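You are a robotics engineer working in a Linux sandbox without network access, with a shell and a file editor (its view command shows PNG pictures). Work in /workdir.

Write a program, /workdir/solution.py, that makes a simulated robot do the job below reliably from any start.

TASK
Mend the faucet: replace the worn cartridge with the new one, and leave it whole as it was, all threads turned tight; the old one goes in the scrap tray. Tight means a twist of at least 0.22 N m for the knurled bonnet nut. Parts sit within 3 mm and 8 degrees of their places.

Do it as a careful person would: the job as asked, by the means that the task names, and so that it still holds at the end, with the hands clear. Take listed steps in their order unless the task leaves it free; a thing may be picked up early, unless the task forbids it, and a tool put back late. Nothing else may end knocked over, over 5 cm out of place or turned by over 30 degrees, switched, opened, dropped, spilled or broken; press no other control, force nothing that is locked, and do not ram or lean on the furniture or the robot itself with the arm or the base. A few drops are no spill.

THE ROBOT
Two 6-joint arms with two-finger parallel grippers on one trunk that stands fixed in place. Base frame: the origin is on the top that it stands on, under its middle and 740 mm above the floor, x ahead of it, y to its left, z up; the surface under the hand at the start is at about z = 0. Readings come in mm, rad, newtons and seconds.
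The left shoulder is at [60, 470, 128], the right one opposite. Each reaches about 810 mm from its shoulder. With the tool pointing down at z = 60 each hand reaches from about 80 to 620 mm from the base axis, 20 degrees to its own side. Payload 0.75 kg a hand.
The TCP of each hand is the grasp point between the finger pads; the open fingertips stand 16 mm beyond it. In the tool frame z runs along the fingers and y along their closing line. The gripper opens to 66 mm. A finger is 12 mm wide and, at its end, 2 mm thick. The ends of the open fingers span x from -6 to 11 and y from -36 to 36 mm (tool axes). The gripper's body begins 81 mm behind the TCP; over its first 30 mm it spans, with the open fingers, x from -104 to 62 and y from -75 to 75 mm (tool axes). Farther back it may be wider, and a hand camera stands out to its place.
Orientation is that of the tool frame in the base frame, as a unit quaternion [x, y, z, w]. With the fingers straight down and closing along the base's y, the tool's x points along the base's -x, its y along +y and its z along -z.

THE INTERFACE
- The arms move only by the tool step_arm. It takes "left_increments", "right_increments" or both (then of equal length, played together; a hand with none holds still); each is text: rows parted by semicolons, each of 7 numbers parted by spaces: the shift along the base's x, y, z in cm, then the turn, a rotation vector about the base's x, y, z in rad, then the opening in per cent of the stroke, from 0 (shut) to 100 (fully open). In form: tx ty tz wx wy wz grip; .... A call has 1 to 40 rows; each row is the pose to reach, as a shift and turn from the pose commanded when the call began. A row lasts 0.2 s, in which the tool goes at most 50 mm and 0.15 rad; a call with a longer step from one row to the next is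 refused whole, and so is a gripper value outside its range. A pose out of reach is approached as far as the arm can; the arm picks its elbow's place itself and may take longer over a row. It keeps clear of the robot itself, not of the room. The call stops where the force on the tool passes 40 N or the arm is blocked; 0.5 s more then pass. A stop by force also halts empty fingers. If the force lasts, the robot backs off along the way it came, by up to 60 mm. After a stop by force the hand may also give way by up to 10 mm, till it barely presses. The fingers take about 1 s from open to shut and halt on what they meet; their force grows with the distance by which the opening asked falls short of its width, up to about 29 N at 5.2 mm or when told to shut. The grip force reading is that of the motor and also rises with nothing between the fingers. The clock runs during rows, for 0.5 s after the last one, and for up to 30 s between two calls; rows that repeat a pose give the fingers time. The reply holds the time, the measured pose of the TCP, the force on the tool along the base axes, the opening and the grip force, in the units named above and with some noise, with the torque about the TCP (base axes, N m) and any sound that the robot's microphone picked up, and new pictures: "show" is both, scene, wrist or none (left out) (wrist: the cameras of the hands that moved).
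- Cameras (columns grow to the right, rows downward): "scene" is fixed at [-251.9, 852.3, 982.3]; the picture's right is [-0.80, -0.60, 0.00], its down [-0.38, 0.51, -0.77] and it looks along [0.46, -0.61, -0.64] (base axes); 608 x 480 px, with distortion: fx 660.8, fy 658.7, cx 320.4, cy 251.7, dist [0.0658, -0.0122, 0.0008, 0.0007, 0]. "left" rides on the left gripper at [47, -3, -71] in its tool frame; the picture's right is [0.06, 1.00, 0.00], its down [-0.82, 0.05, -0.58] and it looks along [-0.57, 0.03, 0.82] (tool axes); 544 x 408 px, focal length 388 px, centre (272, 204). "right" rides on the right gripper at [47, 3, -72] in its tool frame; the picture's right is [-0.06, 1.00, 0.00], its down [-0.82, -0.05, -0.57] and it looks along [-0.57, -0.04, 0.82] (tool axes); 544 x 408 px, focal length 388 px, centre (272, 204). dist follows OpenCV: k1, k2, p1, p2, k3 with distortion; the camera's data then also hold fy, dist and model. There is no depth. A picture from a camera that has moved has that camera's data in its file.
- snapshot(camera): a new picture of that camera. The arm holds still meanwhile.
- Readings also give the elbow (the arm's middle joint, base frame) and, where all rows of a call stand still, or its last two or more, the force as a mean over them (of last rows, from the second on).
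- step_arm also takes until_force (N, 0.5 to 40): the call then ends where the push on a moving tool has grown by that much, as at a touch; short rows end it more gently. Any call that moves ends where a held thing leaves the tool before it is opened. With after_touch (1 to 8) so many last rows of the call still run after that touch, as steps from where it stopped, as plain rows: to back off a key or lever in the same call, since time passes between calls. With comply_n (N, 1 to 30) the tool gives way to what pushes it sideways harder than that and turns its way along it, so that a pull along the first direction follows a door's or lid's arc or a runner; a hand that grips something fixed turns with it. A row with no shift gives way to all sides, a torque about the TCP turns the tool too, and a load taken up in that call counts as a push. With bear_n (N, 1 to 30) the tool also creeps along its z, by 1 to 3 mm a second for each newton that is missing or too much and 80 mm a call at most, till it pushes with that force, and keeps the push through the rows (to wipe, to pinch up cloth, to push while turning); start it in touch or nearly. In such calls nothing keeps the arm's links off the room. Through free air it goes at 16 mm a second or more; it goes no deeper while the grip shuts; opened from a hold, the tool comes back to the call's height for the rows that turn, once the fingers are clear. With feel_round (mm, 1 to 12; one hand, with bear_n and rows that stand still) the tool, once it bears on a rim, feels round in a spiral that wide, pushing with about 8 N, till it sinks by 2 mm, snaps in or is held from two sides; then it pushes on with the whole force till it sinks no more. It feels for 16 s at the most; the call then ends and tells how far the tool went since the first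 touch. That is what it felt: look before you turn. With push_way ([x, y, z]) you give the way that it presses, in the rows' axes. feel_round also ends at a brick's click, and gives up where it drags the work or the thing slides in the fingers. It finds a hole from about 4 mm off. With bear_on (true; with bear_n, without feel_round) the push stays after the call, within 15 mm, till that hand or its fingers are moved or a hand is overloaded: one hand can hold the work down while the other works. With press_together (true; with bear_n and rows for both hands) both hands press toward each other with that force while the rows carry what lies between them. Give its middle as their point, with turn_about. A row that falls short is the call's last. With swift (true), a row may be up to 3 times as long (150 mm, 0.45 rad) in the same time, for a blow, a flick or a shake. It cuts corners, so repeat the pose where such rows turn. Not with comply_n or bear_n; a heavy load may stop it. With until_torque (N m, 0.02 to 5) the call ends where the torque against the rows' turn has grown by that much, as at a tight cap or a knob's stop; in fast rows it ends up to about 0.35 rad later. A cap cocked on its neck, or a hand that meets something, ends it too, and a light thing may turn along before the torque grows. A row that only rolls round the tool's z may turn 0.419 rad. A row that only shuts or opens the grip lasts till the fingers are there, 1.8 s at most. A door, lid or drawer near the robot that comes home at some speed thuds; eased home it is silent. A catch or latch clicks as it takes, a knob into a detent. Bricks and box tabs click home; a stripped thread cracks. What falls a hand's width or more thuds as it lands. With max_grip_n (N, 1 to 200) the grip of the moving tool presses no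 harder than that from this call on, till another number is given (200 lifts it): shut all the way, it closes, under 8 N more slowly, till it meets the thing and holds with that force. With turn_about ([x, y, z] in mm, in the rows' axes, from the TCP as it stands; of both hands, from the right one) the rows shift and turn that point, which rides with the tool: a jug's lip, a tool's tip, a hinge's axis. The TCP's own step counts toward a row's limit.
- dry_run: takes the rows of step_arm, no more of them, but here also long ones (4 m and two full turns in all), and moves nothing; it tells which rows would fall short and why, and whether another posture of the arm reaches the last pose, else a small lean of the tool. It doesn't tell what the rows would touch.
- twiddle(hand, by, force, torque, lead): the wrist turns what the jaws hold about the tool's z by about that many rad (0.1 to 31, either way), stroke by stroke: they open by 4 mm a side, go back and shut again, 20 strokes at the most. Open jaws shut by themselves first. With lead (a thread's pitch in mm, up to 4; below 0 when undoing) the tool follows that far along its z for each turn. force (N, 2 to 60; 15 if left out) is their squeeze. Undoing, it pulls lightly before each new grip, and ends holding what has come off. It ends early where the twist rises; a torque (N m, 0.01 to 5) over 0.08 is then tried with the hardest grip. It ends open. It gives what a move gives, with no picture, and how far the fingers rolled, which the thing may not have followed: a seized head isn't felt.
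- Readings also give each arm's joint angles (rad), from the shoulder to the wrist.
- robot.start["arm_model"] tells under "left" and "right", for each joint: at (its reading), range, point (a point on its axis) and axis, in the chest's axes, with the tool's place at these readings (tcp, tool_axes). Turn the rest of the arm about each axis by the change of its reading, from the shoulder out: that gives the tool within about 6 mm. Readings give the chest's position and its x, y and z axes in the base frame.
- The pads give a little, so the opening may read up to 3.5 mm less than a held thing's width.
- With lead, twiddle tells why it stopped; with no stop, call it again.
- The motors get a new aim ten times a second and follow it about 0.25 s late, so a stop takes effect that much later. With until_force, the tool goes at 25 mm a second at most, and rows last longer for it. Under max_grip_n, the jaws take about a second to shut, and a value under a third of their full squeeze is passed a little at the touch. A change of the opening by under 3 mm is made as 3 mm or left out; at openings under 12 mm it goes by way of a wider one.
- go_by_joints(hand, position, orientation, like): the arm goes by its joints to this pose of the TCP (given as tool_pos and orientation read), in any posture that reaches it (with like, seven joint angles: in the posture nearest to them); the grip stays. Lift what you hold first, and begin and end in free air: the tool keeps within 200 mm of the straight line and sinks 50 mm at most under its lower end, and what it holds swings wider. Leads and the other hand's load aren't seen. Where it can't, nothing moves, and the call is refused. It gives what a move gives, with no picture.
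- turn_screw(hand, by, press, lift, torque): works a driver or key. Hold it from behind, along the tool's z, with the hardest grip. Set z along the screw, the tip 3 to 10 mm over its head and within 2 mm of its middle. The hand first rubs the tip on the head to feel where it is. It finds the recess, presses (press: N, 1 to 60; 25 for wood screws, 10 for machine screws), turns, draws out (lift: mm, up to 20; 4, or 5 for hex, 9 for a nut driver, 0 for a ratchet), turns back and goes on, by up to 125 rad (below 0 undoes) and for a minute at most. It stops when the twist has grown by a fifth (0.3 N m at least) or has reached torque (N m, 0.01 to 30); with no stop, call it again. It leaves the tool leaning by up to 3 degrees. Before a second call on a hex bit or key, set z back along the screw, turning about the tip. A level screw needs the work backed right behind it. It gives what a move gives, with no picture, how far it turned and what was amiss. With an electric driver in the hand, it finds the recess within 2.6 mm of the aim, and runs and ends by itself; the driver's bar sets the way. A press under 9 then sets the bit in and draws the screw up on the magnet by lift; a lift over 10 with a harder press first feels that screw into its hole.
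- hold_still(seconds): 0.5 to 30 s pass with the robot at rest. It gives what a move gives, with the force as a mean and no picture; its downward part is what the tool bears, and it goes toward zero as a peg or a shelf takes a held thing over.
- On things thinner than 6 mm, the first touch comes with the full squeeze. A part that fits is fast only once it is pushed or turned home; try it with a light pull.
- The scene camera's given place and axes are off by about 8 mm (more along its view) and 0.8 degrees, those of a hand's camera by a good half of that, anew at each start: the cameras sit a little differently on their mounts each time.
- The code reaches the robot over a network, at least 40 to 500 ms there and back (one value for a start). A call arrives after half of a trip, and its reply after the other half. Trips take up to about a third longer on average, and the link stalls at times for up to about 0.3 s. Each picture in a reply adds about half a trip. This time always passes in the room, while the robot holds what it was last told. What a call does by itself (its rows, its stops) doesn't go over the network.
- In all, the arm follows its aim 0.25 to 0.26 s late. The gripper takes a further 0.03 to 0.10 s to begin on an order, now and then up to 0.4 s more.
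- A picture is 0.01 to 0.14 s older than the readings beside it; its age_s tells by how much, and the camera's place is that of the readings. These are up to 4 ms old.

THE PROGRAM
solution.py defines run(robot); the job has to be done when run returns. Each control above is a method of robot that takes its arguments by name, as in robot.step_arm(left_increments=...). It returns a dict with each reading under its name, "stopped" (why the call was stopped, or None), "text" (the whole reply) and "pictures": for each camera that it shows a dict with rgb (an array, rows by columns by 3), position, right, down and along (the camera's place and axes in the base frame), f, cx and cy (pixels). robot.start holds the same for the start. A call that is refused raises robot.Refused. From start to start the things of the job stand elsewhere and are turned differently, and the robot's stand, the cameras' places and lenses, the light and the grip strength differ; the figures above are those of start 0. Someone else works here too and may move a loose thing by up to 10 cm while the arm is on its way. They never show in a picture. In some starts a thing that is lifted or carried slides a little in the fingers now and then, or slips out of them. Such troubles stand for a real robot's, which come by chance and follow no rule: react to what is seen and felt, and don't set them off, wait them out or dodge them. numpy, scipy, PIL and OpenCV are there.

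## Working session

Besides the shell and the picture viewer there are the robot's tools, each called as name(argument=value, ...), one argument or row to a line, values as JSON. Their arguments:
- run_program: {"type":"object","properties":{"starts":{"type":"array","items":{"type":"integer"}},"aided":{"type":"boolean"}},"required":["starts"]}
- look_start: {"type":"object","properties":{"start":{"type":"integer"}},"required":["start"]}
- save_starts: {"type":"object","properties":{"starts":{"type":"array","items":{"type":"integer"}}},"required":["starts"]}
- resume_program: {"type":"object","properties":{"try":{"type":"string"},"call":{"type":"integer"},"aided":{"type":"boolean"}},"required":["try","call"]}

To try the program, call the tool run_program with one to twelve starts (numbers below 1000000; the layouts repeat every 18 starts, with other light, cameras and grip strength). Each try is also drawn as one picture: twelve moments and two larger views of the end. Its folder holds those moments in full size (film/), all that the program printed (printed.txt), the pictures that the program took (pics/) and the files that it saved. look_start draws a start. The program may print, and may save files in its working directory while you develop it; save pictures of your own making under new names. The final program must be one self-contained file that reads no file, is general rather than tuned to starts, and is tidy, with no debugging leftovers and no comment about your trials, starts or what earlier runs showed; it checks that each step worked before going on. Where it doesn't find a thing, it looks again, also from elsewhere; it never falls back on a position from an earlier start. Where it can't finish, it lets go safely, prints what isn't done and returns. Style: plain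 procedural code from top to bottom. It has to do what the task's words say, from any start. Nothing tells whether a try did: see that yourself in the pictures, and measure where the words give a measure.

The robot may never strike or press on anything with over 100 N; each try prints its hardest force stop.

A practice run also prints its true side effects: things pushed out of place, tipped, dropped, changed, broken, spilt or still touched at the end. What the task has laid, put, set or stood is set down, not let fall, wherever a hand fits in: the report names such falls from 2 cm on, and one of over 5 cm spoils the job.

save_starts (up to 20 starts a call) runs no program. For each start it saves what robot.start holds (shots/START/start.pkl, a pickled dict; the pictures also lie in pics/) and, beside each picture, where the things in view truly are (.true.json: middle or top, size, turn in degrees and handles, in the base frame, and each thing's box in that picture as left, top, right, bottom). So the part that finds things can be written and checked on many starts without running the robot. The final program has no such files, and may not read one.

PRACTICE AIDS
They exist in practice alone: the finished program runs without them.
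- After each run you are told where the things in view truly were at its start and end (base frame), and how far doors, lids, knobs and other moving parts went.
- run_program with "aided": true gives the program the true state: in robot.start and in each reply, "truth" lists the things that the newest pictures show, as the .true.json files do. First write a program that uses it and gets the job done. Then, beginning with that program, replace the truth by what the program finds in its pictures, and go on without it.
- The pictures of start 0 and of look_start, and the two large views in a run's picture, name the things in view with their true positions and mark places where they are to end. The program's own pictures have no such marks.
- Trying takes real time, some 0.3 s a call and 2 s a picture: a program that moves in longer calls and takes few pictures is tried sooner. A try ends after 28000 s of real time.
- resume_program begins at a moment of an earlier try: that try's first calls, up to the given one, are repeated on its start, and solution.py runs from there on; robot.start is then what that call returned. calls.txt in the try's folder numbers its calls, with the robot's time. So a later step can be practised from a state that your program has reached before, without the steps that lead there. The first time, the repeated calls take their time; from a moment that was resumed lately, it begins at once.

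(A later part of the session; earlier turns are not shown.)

```bash
cd /workdir && cat src/c_parts.py src/d_calib.py src/e_find.py
```

```text
# ---------------------------------------------------------------- the parts' shapes
# A shape gives, for an eye in the part's frame, the outline and the dots (point, radius, colour).

SLAB = np.array([(-90, 50), (-90, -100), (90, -100), (90, 50)], float)
SLAB_TOP = 36.0
COLLAR_TOP = 117.0
NECK, STEM = (11.3, 36.0, 51.55), (6.2, 51.5, 66.0)        # radius, bottom and top on a cartridge
LEVER_DOTS = np.array([(-4, -5.3, 26.2), (4, -5.3, 26.2)])


def sight_angles(eye, radius):
    """The direction of the eye from the axis, and half the arc of a cylinder that faces it."""
    return (np.degrees(np.arctan2(eye[1], eye[0])),
            np.degrees(np.arccos(min(1.0, radius / np.hypot(eye[0], eye[1])))))


def far_arc(eye, radius, height, contrast, count):
    facing, half = sight_angles(eye, radius)
    return arc(radius, height, contrast, facing + 180, 360 - 2 * half, count)


def near_arc(eye, radius, height, contrast, count):
    facing, half = sight_angles(eye, radius)
    return arc(radius, height, contrast, facing, 2 * half, int(count * half / 90))


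def flanks(eye, radius, bottom, top, contrast, count):
    facing, half = np.radians(sight_angles(eye, radius))
    rising, falling = [(radius * np.cos(a), radius * np.sin(a)) for a in (facing + half, facing - half)]
    count *= half > 0.3
    return np.vstack([segment((*rising, bottom), (*rising, top), contrast, count),
                      segment((*falling, top), (*falling, bottom), contrast, count)])


def lever_shape(eye):
    arm = [segment((x, -24, 25.5), (x, -60, 25.5), ANY, 8) for x in (-10.5, 10.5)]
    dots = [(point, 2.4, colour) for point, colour in zip(LEVER_DOTS, (redness, blueness))]
    return np.vstack([arc(18.75, 26, ANY)] + arm), dots


def cap_shape(eye):
    """The hole, the outside, and as much of the lower rim as shows through the hole."""
    facing = sight_angles(eye, 0)[0]
    inside = arc(23.6, 0, ANY, facing + 180, 80, 20)
    passing = inside[:, :2] + (eye[:2] - inside[:, :2]) * 27.7 / eye[2]
    return np.vstack([arc(12.57, 27.7, ANY, count=44), inside[np.linalg.norm(passing, axis=1) < 11.3],
                      arc(22.6, 23.2, ANY, facing + 180, 110, 14),
                      near_arc(eye, 25.6, 0, ANY, 20), flanks(eye, 25.6, 1, 13, ANY, 3)]), []


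def nut_shape(eye):
    return np.vstack([arc(22.5, 16, ANY), arc(12.35, 16, ANY, count=32), near_arc(eye, 22.7, 0.2, ANY, 20)]), []


def stem_shape(eye):
    """The top of a cartridge, which shows whatever is fitted round it."""
    corners = np.array([(-1, -1), (1, -1), (1, 1), (-1, 1)])
    edges = [unhidden(arc(11.5, NECK[2], ANY, count=36), eye, [STEM])]
    for a, b in zip(corners, np.roll(corners, -1, 0)):
        a, b = 0.9 * a + 0.1 * b, 0.9 * b + 0.1 * a
        facing = (a + b) @ eye[:2] > 40
        for size, height in [(4.16, STEM[2]), (4.45, 52)] if facing else [(4.45, STEM[2])]:
            edges.append(segment((*a * size, height), (*b * size, height), ANY, 6))
    sides = [np.linalg.det([eye[:2], corner]) for corner in corners]
    for corner in corners[[np.argmin(sides), np.argmax(sides)]] * 4.34:
        edges.append(segment((*corner, STEM[1]), (*corner, STEM[2]), ANY, 5))
    return np.vstack(edges), []


def cartridge_shape(eye, contrast=ANY):
    body = [unhidden(far_arc(eye, 17.5, 35.4, contrast, 24), eye, [NECK, STEM]),
            near_arc(eye, 17.5, 35.4, ANY, 16), near_arc(eye, 17.5, 0.9, contrast, 24),
            flanks(eye, 17.4, 3, 33, contrast, 8)]
    dot = unhidden(np.array([(-14.3, 0, 36.2)]), eye, [(12.5, 36, NECK[2])])
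    return np.vstack(body + [stem_shape(eye)[0]]), [(point, 1.8, redness) for point in dot]


def blue_cartridge_shape(eye):
    return cartridge_shape(eye, COOLER)


# What is known of each loose part: the circles on it that it is found by (radius, height), the
# turns that it is tried in, its height, the jaws' opening on it and the height at which they hold
# it. Then come heights of its underside: in its seat (for the nut, where its thread begins), well
# entered, at the seat's mouth, and passing over the faucet.
LEVER = dict(name="lever", shape=lever_shape, rings=[(18.75, 26)], yaws=range(0, 360, 15),
             height=26, width=41.5, hold=11, seat=137, entered=142, mouth=151, clear=162, tips=16)
CAP = dict(name="dome cap", shape=cap_shape, rings=[(12.6, 27.7), (12.6, 27.7), (22.5, 23)], yaws=[0],
           height=28, width=50.4, hold=12, seat=107, entered=112, mouth=125, clear=162, tips=30)
NUT = dict(name="bonnet nut", shape=nut_shape, rings=[(22.5, 16), (12.35, 16)], yaws=[0],
           height=16, width=44.9, hold=10.5, seat=113.5, entered=119, mouth=126, clear=162)
WORN = dict(name="worn cartridge", shape=cartridge_shape, rings=[(11.5, 51.5), (17.5, 35.5)], yaws=range(0, 360, 18),
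            height=66, width=21.6, hold=48, seat=85, entered=110, mouth=117, clear=130)
NEW = dict(WORN, name="new cartridge", shape=blue_cartridge_shape)
PARTS = (LEVER, CAP, NUT, WORN, NEW)
THREAD_PITCH, THREAD = 1.5, 1080.0        # the nut is tight this far down its thread
SCRAP_TRAY, TRAY_FLOOR = (130, 160), 4.0


def slab_outline(eye, top):
    """The slab's edges that stand clear against the bench, beside a faucet that is top high."""
    edges = [segment((*a, SLAB_TOP), (*b, SLAB_TOP), COOLER, 30)
             for a, b in zip(SLAB, np.roll(SLAB, -1, 0))
             if np.linalg.det([b - a, eye[:2] - a]) > -2 * np.linalg.norm(b - a)]
    outline = unhidden(np.vstack(edges), eye, [(29, SLAB_TOP, top)])
    points, keep = outline[:, :3], np.ones(len(outline), bool)
    for height in [62, 80, 98] + [156] * (top > 156):
        passing = points + (eye - points) * (height - SLAB_TOP) / (eye[2] - SLAB_TOP)
        keep &= (np.abs(passing[:, 0]) > 19) | (passing[:, 1] > 0) | (passing[:, 1] < -124)
    return outline[keep]


def on_slab(eye, shape, seat, top):
    lift = np.array([0, 0, seat])
    outline, dots = shape(eye - lift)
    return (np.vstack([slab_outline(eye, top), outline + np.r_[lift, lift, 0]]),
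            [(point + lift, radius, colour) for point, radius, colour in dots])


def whole_faucet(eye):
    return on_slab(eye, lever_shape, LEVER["seat"], 163)


def faucet_with_stem(eye):
    return on_slab(eye, stem_shape, NEW["seat"], 151)


def empty_faucet(eye):
    rim = unhidden(far_arc(eye, 25.35, 107.4, ANY, 24), eye, [(21, 107, COLLAR_TOP)])
    return np.vstack([slab_outline(eye, COLLAR_TOP), rim, far_arc(eye, 20.05, COLLAR_TOP, WARMER, 32),
                      near_arc(eye, 17.5, COLLAR_TOP, COOLER, 28)]), []


WHOLE = dict(name="faucet", shape=whole_faucet, rings=[(18.75, 163)], yaws=range(-40, 41, 8), height=163)
OPENED = dict(WHOLE, shape=faucet_with_stem, rings=[(11.5, 136.5)], height=151)
EMPTY = dict(WHOLE, shape=empty_faucet, rings=[(20, COLLAR_TOP), (17.5, COLLAR_TOP)], height=COLLAR_TOP)


def fingers(width):
    return lambda eye: (finger_outline(width), [])


# ---------------------------------------------------------------- finding the faucet, calibrating

TRAVEL_HEIGHT = 205.0


def lever_guesses(view, height):
    """Poses of a lever standing at this height that would explain a pair of red and blue dots."""
    level = height + LEVER_DOTS[0, 2]
    reds, blues = [patches(colour(view["rgb"]) * open_area(view), 0.22) for colour in (redness, blueness)]
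    guesses = []
    for red in on_level(view, reds[reds[:, 2] < 900, :2], level):
        for blue in on_level(view, blues[blues[:, 2] < 900, :2], level):
            gap = blue - red
            if 6.5 < np.linalg.norm(gap) < 9.8:
                yaw = np.degrees(np.arctan2(gap[1], gap[0]))
                guesses.append(standing(*(red + gap / 2)[:2], height, yaw) @ pose((0, -LEVER_DOTS[0, 1], 0)))
    return guesses


def travel(hand, goal):
    """Go to a pose by a way that passes over the things on the bench."""
    start = tool_now(hand)
    if np.linalg.norm((goal - start)[:2, 3]) > 45 or abs(wrap(heading(goal) - heading(start))) > 45:
        for end in (start, goal):
            if end[2, 3] < TRAVEL_HEIGHT - 8:
                move(hand, within_reach(hand, raised(end, TRAVEL_HEIGHT - end[2, 3])), rest=0)
    move(hand, within_reach(hand, goal))


def parking_pose(hand):
    return pointing(shoulder(hand) + (210, 0, 150), 0)


def park(hand):
    if not state[hand]["parked"]:
        travel(hand, parking_pose(hand))
        state[hand]["parked"] = True


def calibrate_mount(hand, views):
    """Place the camera on its mount by the open fingers, which all these views show alike."""
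    arm = state[hand]
    mounts = [inverse(view["tool"]) @ view["given"] for view in views]
    arm["mount"] = pose(np.mean([m[:3, 3] for m in mounts], 0), np.mean([turn_of(m) for m in mounts], 0))
    blend = dict(views[0], rgb=np.max([view["rgb"] for view in views], 0) / 2
                 + np.mean([view["rgb"] for view in views], 0) / 2)
    sight = blend, fingers(np.mean([view["width"] for view in views]))
    arm["errors"], _ = fit([sight], lambda errors: [inverse(mount(hand, errors))],
                           arm["errors"], ERROR_SPREAD, (40, 20, 8, 3))
    for view in views:
        view.pop("open", None)
    return sight


def spot_faucet(view):
    """The whole faucet's pose if this view shows it, for a hand that may not be calibrated."""
    best, most = None, 0.55
    for lever in lever_guesses(view, LEVER["seat"])[:6]:
        for yaw in (0, -7, 7):
            guess = raised(lever, -LEVER["seat"]) @ pose(turn=(0, 0, yaw))
            found, agreeing = fit_part(view, whole_faucet, guess, raised(guess, 163), (8, 8, 10, 3, 3, 6), (30, 16, 8, 3))
            if agreeing > most and slant(found) < 10:
                best, most = found, agreeing
    return best


def find_faucet():
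    for x, y, yaw in ((220, 240, -60), (280, 160, -70), (170, 160, -50), (200, 260, -20)):
        for hand in HANDS:
            move(hand, pointing((x, SIDE[hand] * y, 290), SIDE[hand] * yaw))
            view = look(hand)
            calibrate_mount(hand, [view])
            faucet = spot_faucet(view)
            park(hand)
            if faucet is not None:
                top = carry(faucet, (0, 0, LEVER["seat"]))
                return standing(top[0], top[1], 0, heading(faucet))
    raise Trouble("the faucet was not found")


def viewpoint(hand, target, yaw, tilt, distance):
    """The tool pose from which the camera has a point in the clear part of its picture."""
    in_tool = carry(state[hand]["mount"], np.array([0, -0.1, 1]) * distance)
    tool = pointing((0, 0, 0), yaw, tilt)
    return pose(np.array(target) - carry(tool, in_tool)) @ tool


def calibrate(hand, faucet):
    """Look at the faucet from several sides, fit the arm's errors and return the faucet's pose."""
    arm = state[hand]
    outward = bearing(hand, faucet[:2, 3])[0]
    views = []
    wishes = [(0, -15, 290), (0, 0, 230), (-90, 0, 220), (-45, 0, 220), (45, 0, 220), (90, 0, 220),
              (135, 0, 220), (0, 25, 220), (-30, 15, 260), (30, 15, 260), (0, 35, 260), (0, -5, 330)]
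    for swing, tilt, distance in wishes:
        for extra in (0, 8, 16):
            goal = viewpoint(hand, carry(faucet, (0, -10, 95)), outward + SIDE[hand] * swing, tilt + extra, distance)
            goal[2, 3] = max(goal[2, 3], 205)
            if route_leeway(hand, [goal]) > 0:
                move(hand, goal)
                views.append(look(hand))
                break
        if len(views) == 8:
            break
    if len(views) < 3:
        raise Trouble(f"the {hand} hand cannot get near the faucet")
    finger_sight = calibrate_mount(hand, views)
    founds = [spot_faucet(view) for view in views]
    seen = [None if found is None else inverse(camera_of(view)) @ found for view, found in zip(views, founds)]
    if sum(found is not None for found in seen) < 3:
        raise Trouble(f"the {hand} hand does not see the faucet")

    def placed(values):
        return pose((*values[-3:-1], 0)) @ faucet @ pose(turn=(0, 0, values[-1]))

    def frames(values):
        in_cameras = [inverse(camera_of(view, values[:-3])) @ placed(values) for view in views]
        return in_cameras + [inverse(mount(hand, values[:-3]))]

    def disagreement(values):
        marks = np.vstack([np.c_[SLAB, np.full(4, SLAB_TOP)], (0, 0, 163), (0, 0, 163)])
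        gaps = [project(view, frame, marks) - project(view, found, marks)
                for view, found, frame in zip(views, seen, frames(values)) if found is not None]
        return np.r_[np.ravel(gaps) / 2, (values[8:11] - arm["errors"][8:11]) * 2, values / spread]

    spread = np.r_[ERROR_SPREAD, 100, 100, 30]
    values = least_squares(disagreement, np.r_[arm["errors"], 0, 0, 0], loss="soft_l1", x_scale=spread, max_nfev=20).x
    sights = [(view, whole_faucet) for view in views] + [finger_sight]
    values, agreeing = fit(sights, frames, values, spread, (10, 5, 3))
    if sum(agreeing[:-1]) < 0.5 * sum(in_sight(view, frame, whole_faucet) for view, frame in zip(views, frames(values))):
        raise Setback(f"the {hand} hand's views of the faucet do not agree")
    arm["errors"] = values[:-3]
    return placed(values)

# ---------------------------------------------------------------- finding the other things

def fit_upright(view, part, guess, reaches=(12, 6, 3)):
    return fit_part(view, part["shape"], guess, raised(guess, 0.8 * part["height"]), (4, 4, 2, 0.4, 0.4, 4), reaches)


def taken(part):
    """Points on the bench that the other loose parts cover, give or take 25 mm."""
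    points = [footprint(each, state["places"][each["name"]]) for each in PARTS
              if each is not part and each["name"] in state["places"]]
    return np.vstack(points + [(0, 0)])


def footprint(part, place):
    return carry(place, [(0, -length, 0) for length in ((0, 30, 60, 85) if part is LEVER else (0,))])[:, :2]


def recognise(view, part, guess):
    """The pose of an upright part at or near guess, or None."""
    best, share = fit_upright(view, part, guess)
    if share < 0.75:
        for place in ring_places(view, part["rings"], guess[:3, 3]):
            if np.linalg.norm(taken(part) - place[:2], axis=1).min() < 20:
                continue
            for yaw in part["yaws"]:
                found, agreeing = fit_upright(view, part, standing(*place, heading(guess) + yaw), (8, 4, 3))
                if agreeing > share:
                    best, share = found, agreeing
            if share > 0.75:
                break
    if share > 0.6 and abs(best[2, 3] - guess[2, 3]) < 8:
        top = carry(best, (0, 0, 0.8 * part["height"]))
        return standing(top[0], top[1], best[2, 3], heading(best))
    return None


def look_at(hand, target, yaw, tilt, distance, floor):
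    """Look at a point from this distance, with the TCP no lower than floor."""
    goal = viewpoint(hand, target, yaw, tilt, distance)
    for _ in range(3):
        goal = within_reach(hand, raised(goal, max(floor - goal[2, 3], 0)))
        goal = pose(target - carry(goal @ state[hand]["mount"], np.array([0, -0.1, 1]) * distance)) @ goal
    travel(hand, raised(goal, max(floor - goal[2, 3], 0)))
    state["view"] = look(hand)
    return state["view"]


def locate(hand, part, guess, yaw, tilt=0.0):
    """Find a part from close by, with the hand turned as it will work; look round if it is not there."""
    around = [(0, 0, 0)] + [carry(standing(0, 0, 0, yaw + turn), (90, 0, 0)) for turn in (180, 90, -90, 0)]
    floor = guess[2, 3] + part["height"] + 30
    for shift, distance in [((0, 0, 0), 150)] + [(shift, 230) for shift in around]:
        top = carry(guess, (0, 0, 0.8 * part["height"]))
        view = look_at(hand, top + shift, yaw, tilt, distance, floor if distance == 150 else max(floor, 185))
        found = recognise(view, part, guess)
        if found is not None and (distance > 150 or np.linalg.norm((found - guess)[:2, 3]) > 20):
            top = carry(found, (0, 0, 0.8 * part["height"]))
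            found = recognise(look_at(hand, top, yaw, tilt, 150, floor), part, found)
        if found is not None:
            return found
    raise Setback(f"the {part['name']} was not found")


def locate_faucet(hand, yaw, tilt):
    before = state[hand]["faucet"]
    found = locate(hand, state["stage"], before, yaw, tilt)
    for each in HANDS:
        state[each]["faucet"] = found @ inverse(before) @ state[each]["faucet"]
    return found


def survey(hand, x, y, swing=0.0):
    """A wide view of the bench round a point."""
    return look_at(hand, np.array([x, y, 0.0]), bearing(hand, (x, y))[0] + swing, -15, 330, TRAVEL_HEIGHT)


def search_points(hand):
    return [(x, SIDE[hand] * y) for x, y in ((300, 300), (380, 250), (260, 400), (220, 200), (400, 400), (330, 120))]


def spot_new_cartridge(hand):
    """Roughly where the blue cartridge stands."""
    for x, y in search_points(hand):
        view = survey(hand, x, y)
        blues = patches(blueness(view["rgb"]) * open_area(view), 0.3, smallest=300)
        for blue in blues[np.argsort(-blues[:, 2])]:
            guess = standing(*on_level(view, blue[:2], 35)[0, :2], TRAY_FLOOR)
            found = recognise(view, NEW, guess)
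            if found is not None:
                return found
    raise Trouble("the new cartridge was not found")


def find_key(hand, place):
    """A cartridge's pose, with the red dot telling the four sides of its stem apart."""
    for swing in (0, 120, -120, 60, -60):
        place = locate(hand, NEW, place, bearing(hand, place[:2, 3])[0] + swing)
        for quarter in (0, 90, 180, 270):
            turned = place @ pose(turn=(0, 0, quarter))
            in_camera = inverse(camera_of(state["view"])) @ turned
            if find_dots(state["view"], in_camera, cartridge_shape(inverse(in_camera)[:3, 3])[1], 5):
                return turned
    raise Setback("the new cartridge's mark was not found")


def red_area(view):
    """The middle and the sides of the largest red patch in a view, at the height of a tray."""
    red = ((redness(view["rgb"]) > 0.42) & (open_area(view) > 0)).astype(np.uint8)
    red = cv2.morphologyEx(red, cv2.MORPH_OPEN, np.ones((3, 3)))
    count, labels, stats, _ = cv2.connectedComponentsWithStats(cv2.dilate(red, np.ones((15, 15))))
    if count < 2 or stats[1:, cv2.CC_STAT_AREA].max() < 2500:
        return None, None
    pixels = np.argwhere((labels == 1 + stats[1:, cv2.CC_STAT_AREA].argmax()) & (red > 0))[:, ::-1]
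    middle, sides, _ = cv2.minAreaRect(on_level(view, pixels, 22)[:, :2].astype(np.float32))
    return np.array(middle), np.sort(sides)


def find_scrap_tray(hand):
    """The middle of the red tray."""
    for point in state["scrap"] + search_points(hand):
        for swing in (0, 0, 40):
            middle, sides = red_area(survey(hand, *point, swing))
            if middle is None:
                break
            if np.abs(sides - SCRAP_TRAY).max() < 25:
                state["scrap"] = [middle]
                return middle
            point = middle
    raise Trouble("the scrap tray was not found")


def map_bench(hand):
    """Points on the hand's side of the bench, and how far bare wood reaches round each."""
    grid = np.stack(np.meshgrid(np.arange(-80, 500, 5), SIDE[hand] * np.arange(40, 480, 5), [0]), -1)[:, :, 0]
    bare = np.zeros(grid.shape[:2], bool)
    for x, y in ((40, 230), (150, 230), (300, 230)):
        view = survey(hand, x, SIDE[hand] * y)
        pixels = project(view, inverse(camera_of(view)), grid)
        shades = sample(cv2.medianBlur(warmth(view["rgb"]).astype(np.float32), 5), pixels)
        seen = sample(open_area(view), pixels) > 0
        state.setdefault("wood", np.median(shades[seen & (np.linalg.norm(grid - (x, SIDE[hand] * y, 0), axis=2) < 100)]))
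        bare |= seen & (np.abs(shades - state["wood"]) < 0.22)
    bare = cv2.morphologyEx(bare.astype(np.uint8), cv2.MORPH_CLOSE, np.ones((2, 2)))
    return grid[..., :2].reshape(-1, 2), 5 * cv2.distanceTransform(np.pad(bare, 1), cv2.DIST_L2, 5)[1:-1, 1:-1].ravel()


def free_spot(hand, part):
    """A pose on bare wood with room round it for the part and the open hand."""
    if "bench" not in state[hand]:
        state[hand]["bench"] = map_bench(hand)
    points, room = state[hand]["bench"]
    for point in taken(part):
        room = np.minimum(room, np.linalg.norm(points - point, axis=1) - 25)
    faucet = state[hand]["faucet"]
    away = np.linalg.norm(points - shoulder(hand)[:2], axis=1)
    margin = np.min([room - 50, away - 170, 500 - away, np.linalg.norm(points, axis=1) - 165, points[:, 0],
                     np.linalg.norm(points - faucet[:2, 3], axis=1) - 135,
                     np.linalg.norm(points - carry(faucet, (0, -110, 0))[:2], axis=1) - 105], axis=0)
    for index in np.argsort(np.abs(points[:, 0] - 160) / 4 - np.minimum(margin, 12)):
        if margin[index] < 0:
            continue
        natural = bearing(hand, points[index])[0] + heading(tool_now(hand) @ state[hand]["grip"]) - heading(tool_now(hand))
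        for swing in (0, 30, -30, 60, -60, 90, -90, 120, -120):
            place = standing(*points[index], 0, natural + swing)
            nearest = [np.linalg.norm(points - point, axis=1).argmin() for point in footprint(part, place)]
            if room[nearest].min() > 28:
                return place
    raise Trouble(f"there is no room to set the {part['name']} down")
```

```bash
cd /workdir && cat src/f_handle.py
```

```text
# ---------------------------------------------------------------- gripping and setting down

def grasp_pose(part, place, yaw, tilt):
    """The tool's pose for holding a part that stands at place; the nut is held on the wrist's axis."""
    middle = 0 if part is NUT else PAD_MIDDLE
    return pointing(carry(place, (0, 0, part["hold"] + tilt / 20)), yaw, tilt) @ pose((-middle, 0, -8))


def approach(hand, part):
    """The hand's yaw and the least tilt with which it can lift a part out of its seat."""
    faucet = state[hand]["faucet"]
    yaws = [bearing(hand, faucet[:2, 3])[0]]
    if part is LEVER:
        yaws = [heading(faucet) + side + swing for swing in (0, 15, -15, 30, -30) for side in (90, -90)]
    lifted = raised(faucet, part["mouth"] + 8)
    choices = [(tilt + rank, yaw, tilt) for rank, yaw in enumerate(yaws) for tilt in range(0, 50, 2)
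               if stretch(hand, grasp_pose(part, lifted, yaw, tilt)) <= REACH]
    if not choices:
        raise Trouble(f"the faucet is out of the {hand} hand's reach")
    return min(choices)[1:]


def hang_over(hand, goal, above, point=(0, 0, 0)):
    """Come to rest straight above a pose."""
    travel(hand, raised(goal, above + 20))
    over = within_reach(hand, raised(goal, above))
    move(hand, over, rest=0)
    settle(hand, over, 1.5, point)


def come_down(hand, goal, within=0.7, point=(0, 0, 0)):
    move(hand, goal, pace=12, rest=0)
    settle(hand, goal, within, point)


def reach_round(hand, part, goal):
    """Lower the open hand round a part, after a last look that it still stands where it was found."""
    hang_over(hand, goal, part["height"] - part["hold"] + 16)
    sought, place = state["stage"], state[hand]["faucet"]
    if part["name"] in state["places"]:
        sought, place = part, state["places"][part["name"]]
    found, agreeing = fit_upright(look(hand), sought, place)
    top = (0, 0, 0.8 * sought["height"])
    if agreeing < 0.45 or np.linalg.norm((carry(found, top) - carry(place, top))[:2]) > 5:
        raise Setback(f"the {sought['name']} has been moved")
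    come_down(hand, goal)


def shut_on(hand, part):
    """Shut the fingers on a part; where they meet something wider below it, again a little higher."""
    set_grip(hand, 0)
    if read(hand, "grip_width") > part["width"] + 3:
        higher = raised(tool_now(hand), 3)
        set_grip(hand, FULL_OPENING)
        lift(hand, 15)
        come_down(hand, higher)
        set_grip(hand, 0)
    if abs(read(hand, "grip_width") - part["width"]) > 3:
        raise Setback(f"the {hand} hand did not get hold of the {part['name']}")


def note_grip(hand, part, place, tilt):
    """Note how a part taken at place lies in the hand; the fingers set it straight between them."""
    grip = inverse(tool_now(hand)) @ place
    middle = carry(grip, (0, 0, part["hold"]))
    askew = np.degrees(np.arctan2(grip[1, 2], -grip[2, 2]))
    grip = pose(middle * (1, 0, 1), (-askew, 0, 0)) @ pose(-middle) @ grip
    state[hand].update(holding=part, grip=grip, tilt=tilt, strain=np.zeros(6))


def grasp(hand, part, place, yaw, tilt):
    reach_round(hand, part, grasp_pose(part, place, yaw, tilt))
    shut_on(hand, part)
    note_grip(hand, part, place, tilt)


def lift(hand, rise, pace=15):
    move(hand, within_reach(hand, raised(tool_now(hand), rise)), pace)


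def ease(hand):
    """Take back what the arm was told to go and could not, till it only just presses or pulls."""
    strain, state[hand]["strain"] = state[hand]["strain"], np.zeros(6)
    for _ in range(4):
        if -np.sign(strain[2]) * push_force(hand) > 8:
            glide(hand, -strain / 4, rest=1)


def open_hand(hand):
    ease(hand)
    state[hand]["holding"] = None
    set_grip(hand, FULL_OPENING)


def check_grip(hand):
    """Measure how the held part lies in the fingers."""
    arm, view = state[hand], look(hand)
    check_hold(hand)
    part, tool = arm["holding"], tool_of(view)
    pivot = tool @ pose((PAD_MIDDLE, 0, 8), (0, arm["tilt"], 0))
    best, most = None, 0
    for slide, swing in sorted(product(range(-12, 13, 3), range(-18, 19, 6)), key=lambda s: np.hypot(s[0], s[1] / 2)):
        for twist in (0, -9, 9) if len(part["yaws"]) > 1 else (0,):
            guess = pivot @ pose((0, 0, slide), (0, swing, twist)) @ inverse(pivot) @ tool @ arm["grip"]
            found, agreeing = fit_part(view, part["shape"], guess, pivot, (3, 0.7, 3, 1.5, 3, 8), (14, 8, 4, 3, 3))
            if agreeing > most:
                best, most = found, agreeing
        if most > 0.78:
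            break
    if most > 0.58:
        arm["grip"] = inverse(tool) @ best
    return most


def held_pose(hand):
    return tool_now(hand) @ state[hand]["grip"]


def underside(hand):
    return held_pose(hand)[2, 3]


def beyond(vector, length):
    """The part of a vector that exceeds a length."""
    return vector * (1 - length / max(np.linalg.norm(vector), length))


def creep(hand, stride, line=None):
    """A short step up or down: with the held part kept on the plumb line through a pose or,
    where the hand is guided by what it touches, giving way sideways."""
    tool, force = tool_now(hand), read(hand, "wrist_force")[:2]
    if line is None:
        row = np.r_[0.25 * beyond(force, 5), stride, 0, 0, 0]
    else:
        aside = 0.6 * beyond((line - held_pose(hand))[:2, 3], 0.6) + 0.4 * beyond(force, 12)
        row = np.r_[aside, stride, 0.4 * beyond(turn_of(line @ inverse(held_pose(hand))), 0.7)]
    stopped = glide(hand, row, rest=2)["stopped"]
    state[hand]["strain"] = np.zeros(6) if stopped else state[hand]["strain"] + row + np.r_[gap_to(hand, tool)]
    check_hold(hand)
    if stopped:
        raise Setback(f"the {hand} hand was stopped ({stopped})")


def hover(hand, place, gap, above, within):
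    """Bring the held part to gap above a pose; returns the push that is read in free air."""
    grip = state[hand]["grip"]
    goal = raised(place, gap) @ inverse(grip)
    hang_over(hand, goal, above, grip[:3, 3])
    come_down(hand, goal, within, grip[:3, 3])
    state[hand]["strain"] = np.zeros(6)
    return np.clip(push_force(hand), 1, 8)


def set_down(hand, place):
    """Lower the held part till it stands at place, and let go of it."""
    part = state[hand]["holding"]
    travel(hand, raised(place, 60) @ inverse(state[hand]["grip"]))
    check_grip(hand)
    free = hover(hand, place, 9, 12, 2.5)
    for _ in range(14):
        creep(hand, -2.5, place)
        if push_force(hand) > free + 5.5 or underside(hand) < place[2, 3] - 5:
            break
    if underside(hand) > place[2, 3] + 8:
        state[hand].pop("bench", None)
        raise Setback(f"something is in the way of the {part['name']}")
    state["places"][part["name"]] = standing(*held_pose(hand)[:2, 3], place[2, 3], heading(held_pose(hand)))
    open_hand(hand)
    lift(hand, part["height"] - part["hold"] + 40)


def grip_yaw(hand, part, place, yaw):
    """The hand's yaw on a part at place that will be this yaw on the faucet; a round part
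    is taken from where the fingers keep clear of its neighbours."""
    faucet = state[hand]["faucet"]
    if len(part["yaws"]) > 1:
        return yaw + heading(place) - heading(faucet)
    slab = np.vstack([np.linspace(a, b, 8) for a, b in zip(SLAB, np.roll(SLAB, -1, 0))])
    others = np.vstack([taken(part), carry(faucet, np.c_[0.8 * slab, np.zeros(len(slab))])[:, :2]])
    yaws = bearing(hand, place[:2, 3])[0] + np.array([0, 30, -30, 60, -60, 90])
    ends = [carry(standing(*place[:2, 3], 0, each), [(0, -42, 0), (0, 42, 0)])[:, None, :2] for each in yaws]
    return yaws[np.argmax([min(np.linalg.norm(end - others, axis=2).min(), 45) for end in ends])]


def pick_up(hand, part, yaw, tilt):
    """Take a part from the bench so that it will suit the faucet when the hand is at yaw."""
    place = state["places"][part["name"]]
    for _ in range(4):
        if part is NEW:
            place = find_key(hand, place)
        found = locate(hand, part, place, grip_yaw(hand, part, place, yaw), tilt)
        if part is NEW:
            found = found @ pose(turn=(0, 0, 90 * round(wrap(heading(place) - heading(found)) / 90)))
        still = np.linalg.norm((found - place)[:2, 3]) < 15 and abs(wrap(heading(found) - heading(place))) < 15
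        place = state["places"][part["name"]] = found
        if still:
            break
    turned = grip_yaw(hand, part, place, yaw)
    grasp(hand, part, standing(*place[:3, 3], turned - yaw + heading(state[hand]["faucet"])), turned, tilt)
    lift(hand, 30, pace=8)


# ---------------------------------------------------------------- taking parts off the faucet

def hand_balls(tool, opening):
    """Balls (middle and radius) that cover a hand."""
    y = opening / 2
    half = [(2, y, 8, 8), (0, y + 6, -12, 16), (-2, y + 8, -38, 25), (-2, y + 8, -62, 26),
            (-6, 20, -88, 34), (-6, 55, -88, 34)]
    body = [(48, 0, -80, 24), (-93, 0, -115, 46), (-55, 0, -110, 30), (-10, 0, -130, 42),
            (-10, 0, -170, 42), (0, 0, -205, 36)]
    balls = np.array(half + [(x, -y, z, radius) for x, y, z, radius in half] + body)
    return np.c_[carry(tool, balls[:, :3]), balls[:, 3]]


def faucet_balls(faucet):
    """Balls that cover the faucet's body, its spout and, if it is on, the lever on its way up."""
    balls = [(0, 0, z, 30) for z in (55, 85, 115, 145)] + [(0, y, 80, 24) for y in (-40, -65, -90, -110)]
    balls = np.array(balls + [(0, y, z, 18) for y in (-40, -65, -90) for z in (156, 185) if state["stage"] is WHOLE])
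    return np.c_[carry(faucet, balls[:, :3]), balls[:, 3]]


def clearance(balls, others):
    """The least gap between two sets of balls, and between the big ones and the low things on the bench."""
    gaps = np.linalg.norm(balls[:, None, :3] - others[:, :3], axis=2) - balls[:, None, 3] - others[:, 3]
    return min(gaps.min(), (balls[:, 2] - balls[:, 3])[balls[:, 3] > 20].min() - 30)


def pressing_pose(helper):
    """A pose with the shut fingertips on the slab, clear of the faucet and the working hand."""
    hand, faucet = other(helper), state[helper]["faucet"]
    working = faucet @ inverse(state[hand]["faucet"]) @ tool_now(hand)
    others = np.vstack([faucet_balls(faucet)]
                       + [hand_balls(raised(working, rise), read(hand, "grip_width")) for rise in (0, 45)])
    outward = bearing(helper, faucet[:2, 3])[0]
    choices = []
    for x, y, swing, tilt, spin in product((-60, 60), (-40, -10, 20), range(-75, 76, 15),
                                           (20, 30, 40, 50), range(-135, 136, 45)):
        tool = pointing(carry(faucet, (x, y, SLAB_TOP)), outward + swing, tilt)
        tool = tool @ pose(turn=(0, 0, spin)) @ pose((-PAD_MIDDLE, 0, -FINGERTIP))
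        room = min(clearance(hand_balls(tool @ pose((0, 0, -back)), 0), others) for back in (0, 50, 100))
        if room > 5 and stretch(helper, tool) <= REACH:
            choices.append((min(room, 22) - tilt / 5 - abs(swing) / 30 - abs(y + 10) / 30, tool))
    for _, tool in sorted(choices, key=lambda choice: -choice[0]):
        if route_leeway(helper, [tool @ pose((0, 0, -100)), tool]) > 0.1:
            return tool
    raise Trouble(f"the {helper} hand finds no room to hold the faucet down")


def hold_down(helper):
    """Press the faucet on the bench."""
    tool = pressing_pose(helper)
    set_grip(helper, 0)
    state[helper]["retreat"] = tool @ pose((0, 0, -100))
    move(helper, state[helper]["retreat"])
    come_down(helper, raised(tool, 10), 3)
    for _ in range(25):
        creep(helper, -4 if push_force(helper) < 17 else -2)
        if push_force(helper) > 23 or np.linalg.norm(read(helper, "wrist_force")) > 32:
            return
        if gap_to(helper, tool)[0][2] > 14:
            break
    raise Setback(f"the {helper} hand missed the faucet's slab")


def stand_back(helper):
    """Take a hand that holds the faucet down out of the way."""
    if "retreat" in state[helper]:
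        ease(helper)
        move(helper, state[helper]["retreat"], pace=20)
        del state[helper]["retreat"]
        move(helper, parking_pose(helper))
        open_hand(helper)
        state[helper]["parked"] = True


def pull(hand, most):
    """Pull the held part up out of its seat, till it is out or the pull is this hard."""
    line, mouth = held_pose(hand), state[hand]["holding"]["mouth"]
    for _ in range(30):
        if underside(hand) > mouth + 2:
            state[hand]["strain"] = np.zeros(6)
            return True
        if push_force(hand) < -most or np.linalg.norm(read(hand, "wrist_force")) > 36:
            break
        creep(hand, 3.5 if push_force(hand) > -25 else 2, None if push_force(hand) < -8 else line)
    ease(hand)
    return False


def draw_out(hand):
    """Draw the held part out of its seat; where it sits tight, the other hand holds the faucet down."""
    if not pull(hand, 14):
        hold_down(other(hand))
        if not pull(hand, 34):
            raise Setback(f"the {state[hand]['holding']['name']} does not come off")
    carry_clear(hand)
    stand_back(other(hand))


def carry_clear(hand):
    """Lift a part that has come off the faucet till it can pass over it."""
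    part = state[hand]["holding"]
    state["places"][part["name"]] = held_pose(hand)
    state["stage"] = EMPTY if part in (WORN, NEW) else OPENED
    lift(hand, part["clear"] - underside(hand) + 5, pace=10)


def take_off(hand, part):
    yaw, tilt = approach(hand, part)
    faucet = locate_faucet(hand, yaw, tilt)
    grasp(hand, part, raised(faucet, part["seat"]), yaw, tilt)
    draw_out(hand)


# ---------------------------------------------------------------- putting parts on the faucet

def feel_in(hand, line, depth, force, offsets=((0, 0, 0),), guided=False):
    """Lower the held part till it is at depth or snaps; where it catches, keep it pressed and
    try the offsets in turn."""
    for x, y, twist in offsets:
        idle = 0
        for _ in range(40):
            if state["snapped"] or underside(hand) < depth:
                return True
            pressing = push_force(hand) > force or np.linalg.norm(read(hand, "wrist_force")) > 35
            idle += pressing
            if idle > (3 if len(offsets) > 1 else 1):
                break
            creep(hand, 0 if pressing else -2.5, None if guided else line @ pose((x, y, 0), (0, 0, twist)))
    return False


def put_on(hand, part):
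    """Fetch a part and start it into its seat; returns the seat's pose."""
    yaw, tilt = approach(hand, part)
    faucet = locate_faucet(hand, yaw, tilt)
    seat = raised(faucet, part["seat"])
    if part is LEVER:
        stem, agreeing = fit_upright(state["view"], dict(NEW, shape=stem_shape), raised(faucet, NEW["seat"]))
        if agreeing > 0.6:
            seat = seat @ pose(turn=(0, 0, np.clip(wrap(heading(stem) - heading(seat)), -7, 7)))
    pick_up(hand, part, yaw, tilt)
    offsets = [(0, 0, 0)] + [(0, 0, twist) for twist in (4, -4) if part is LEVER]
    offsets += [(radius * np.cos(angle), radius * np.sin(angle), 0)
                for radius in (1.8, 3.5) for angle in np.arange(6) * np.pi / 3 + radius]
    travel(hand, raised(faucet, part["clear"] + 8) @ inverse(state[hand]["grip"]))
    check_grip(hand)
    state["snapped"] = False
    free = hover(hand, seat, part["mouth"] + 4 - part["seat"], max(part["clear"] - part["mouth"] - 18, 10), 0.6)
    if not feel_in(hand, seat, faucet[2, 3] + part["entered"], free + 6, offsets):
        raise Setback(f"the {part['name']} does not enter its seat")
    return seat


def seated(hand, part):
    del state["places"][part["name"]]
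    state["stage"] = WHOLE if part is LEVER else OPENED
    open_hand(hand)
```

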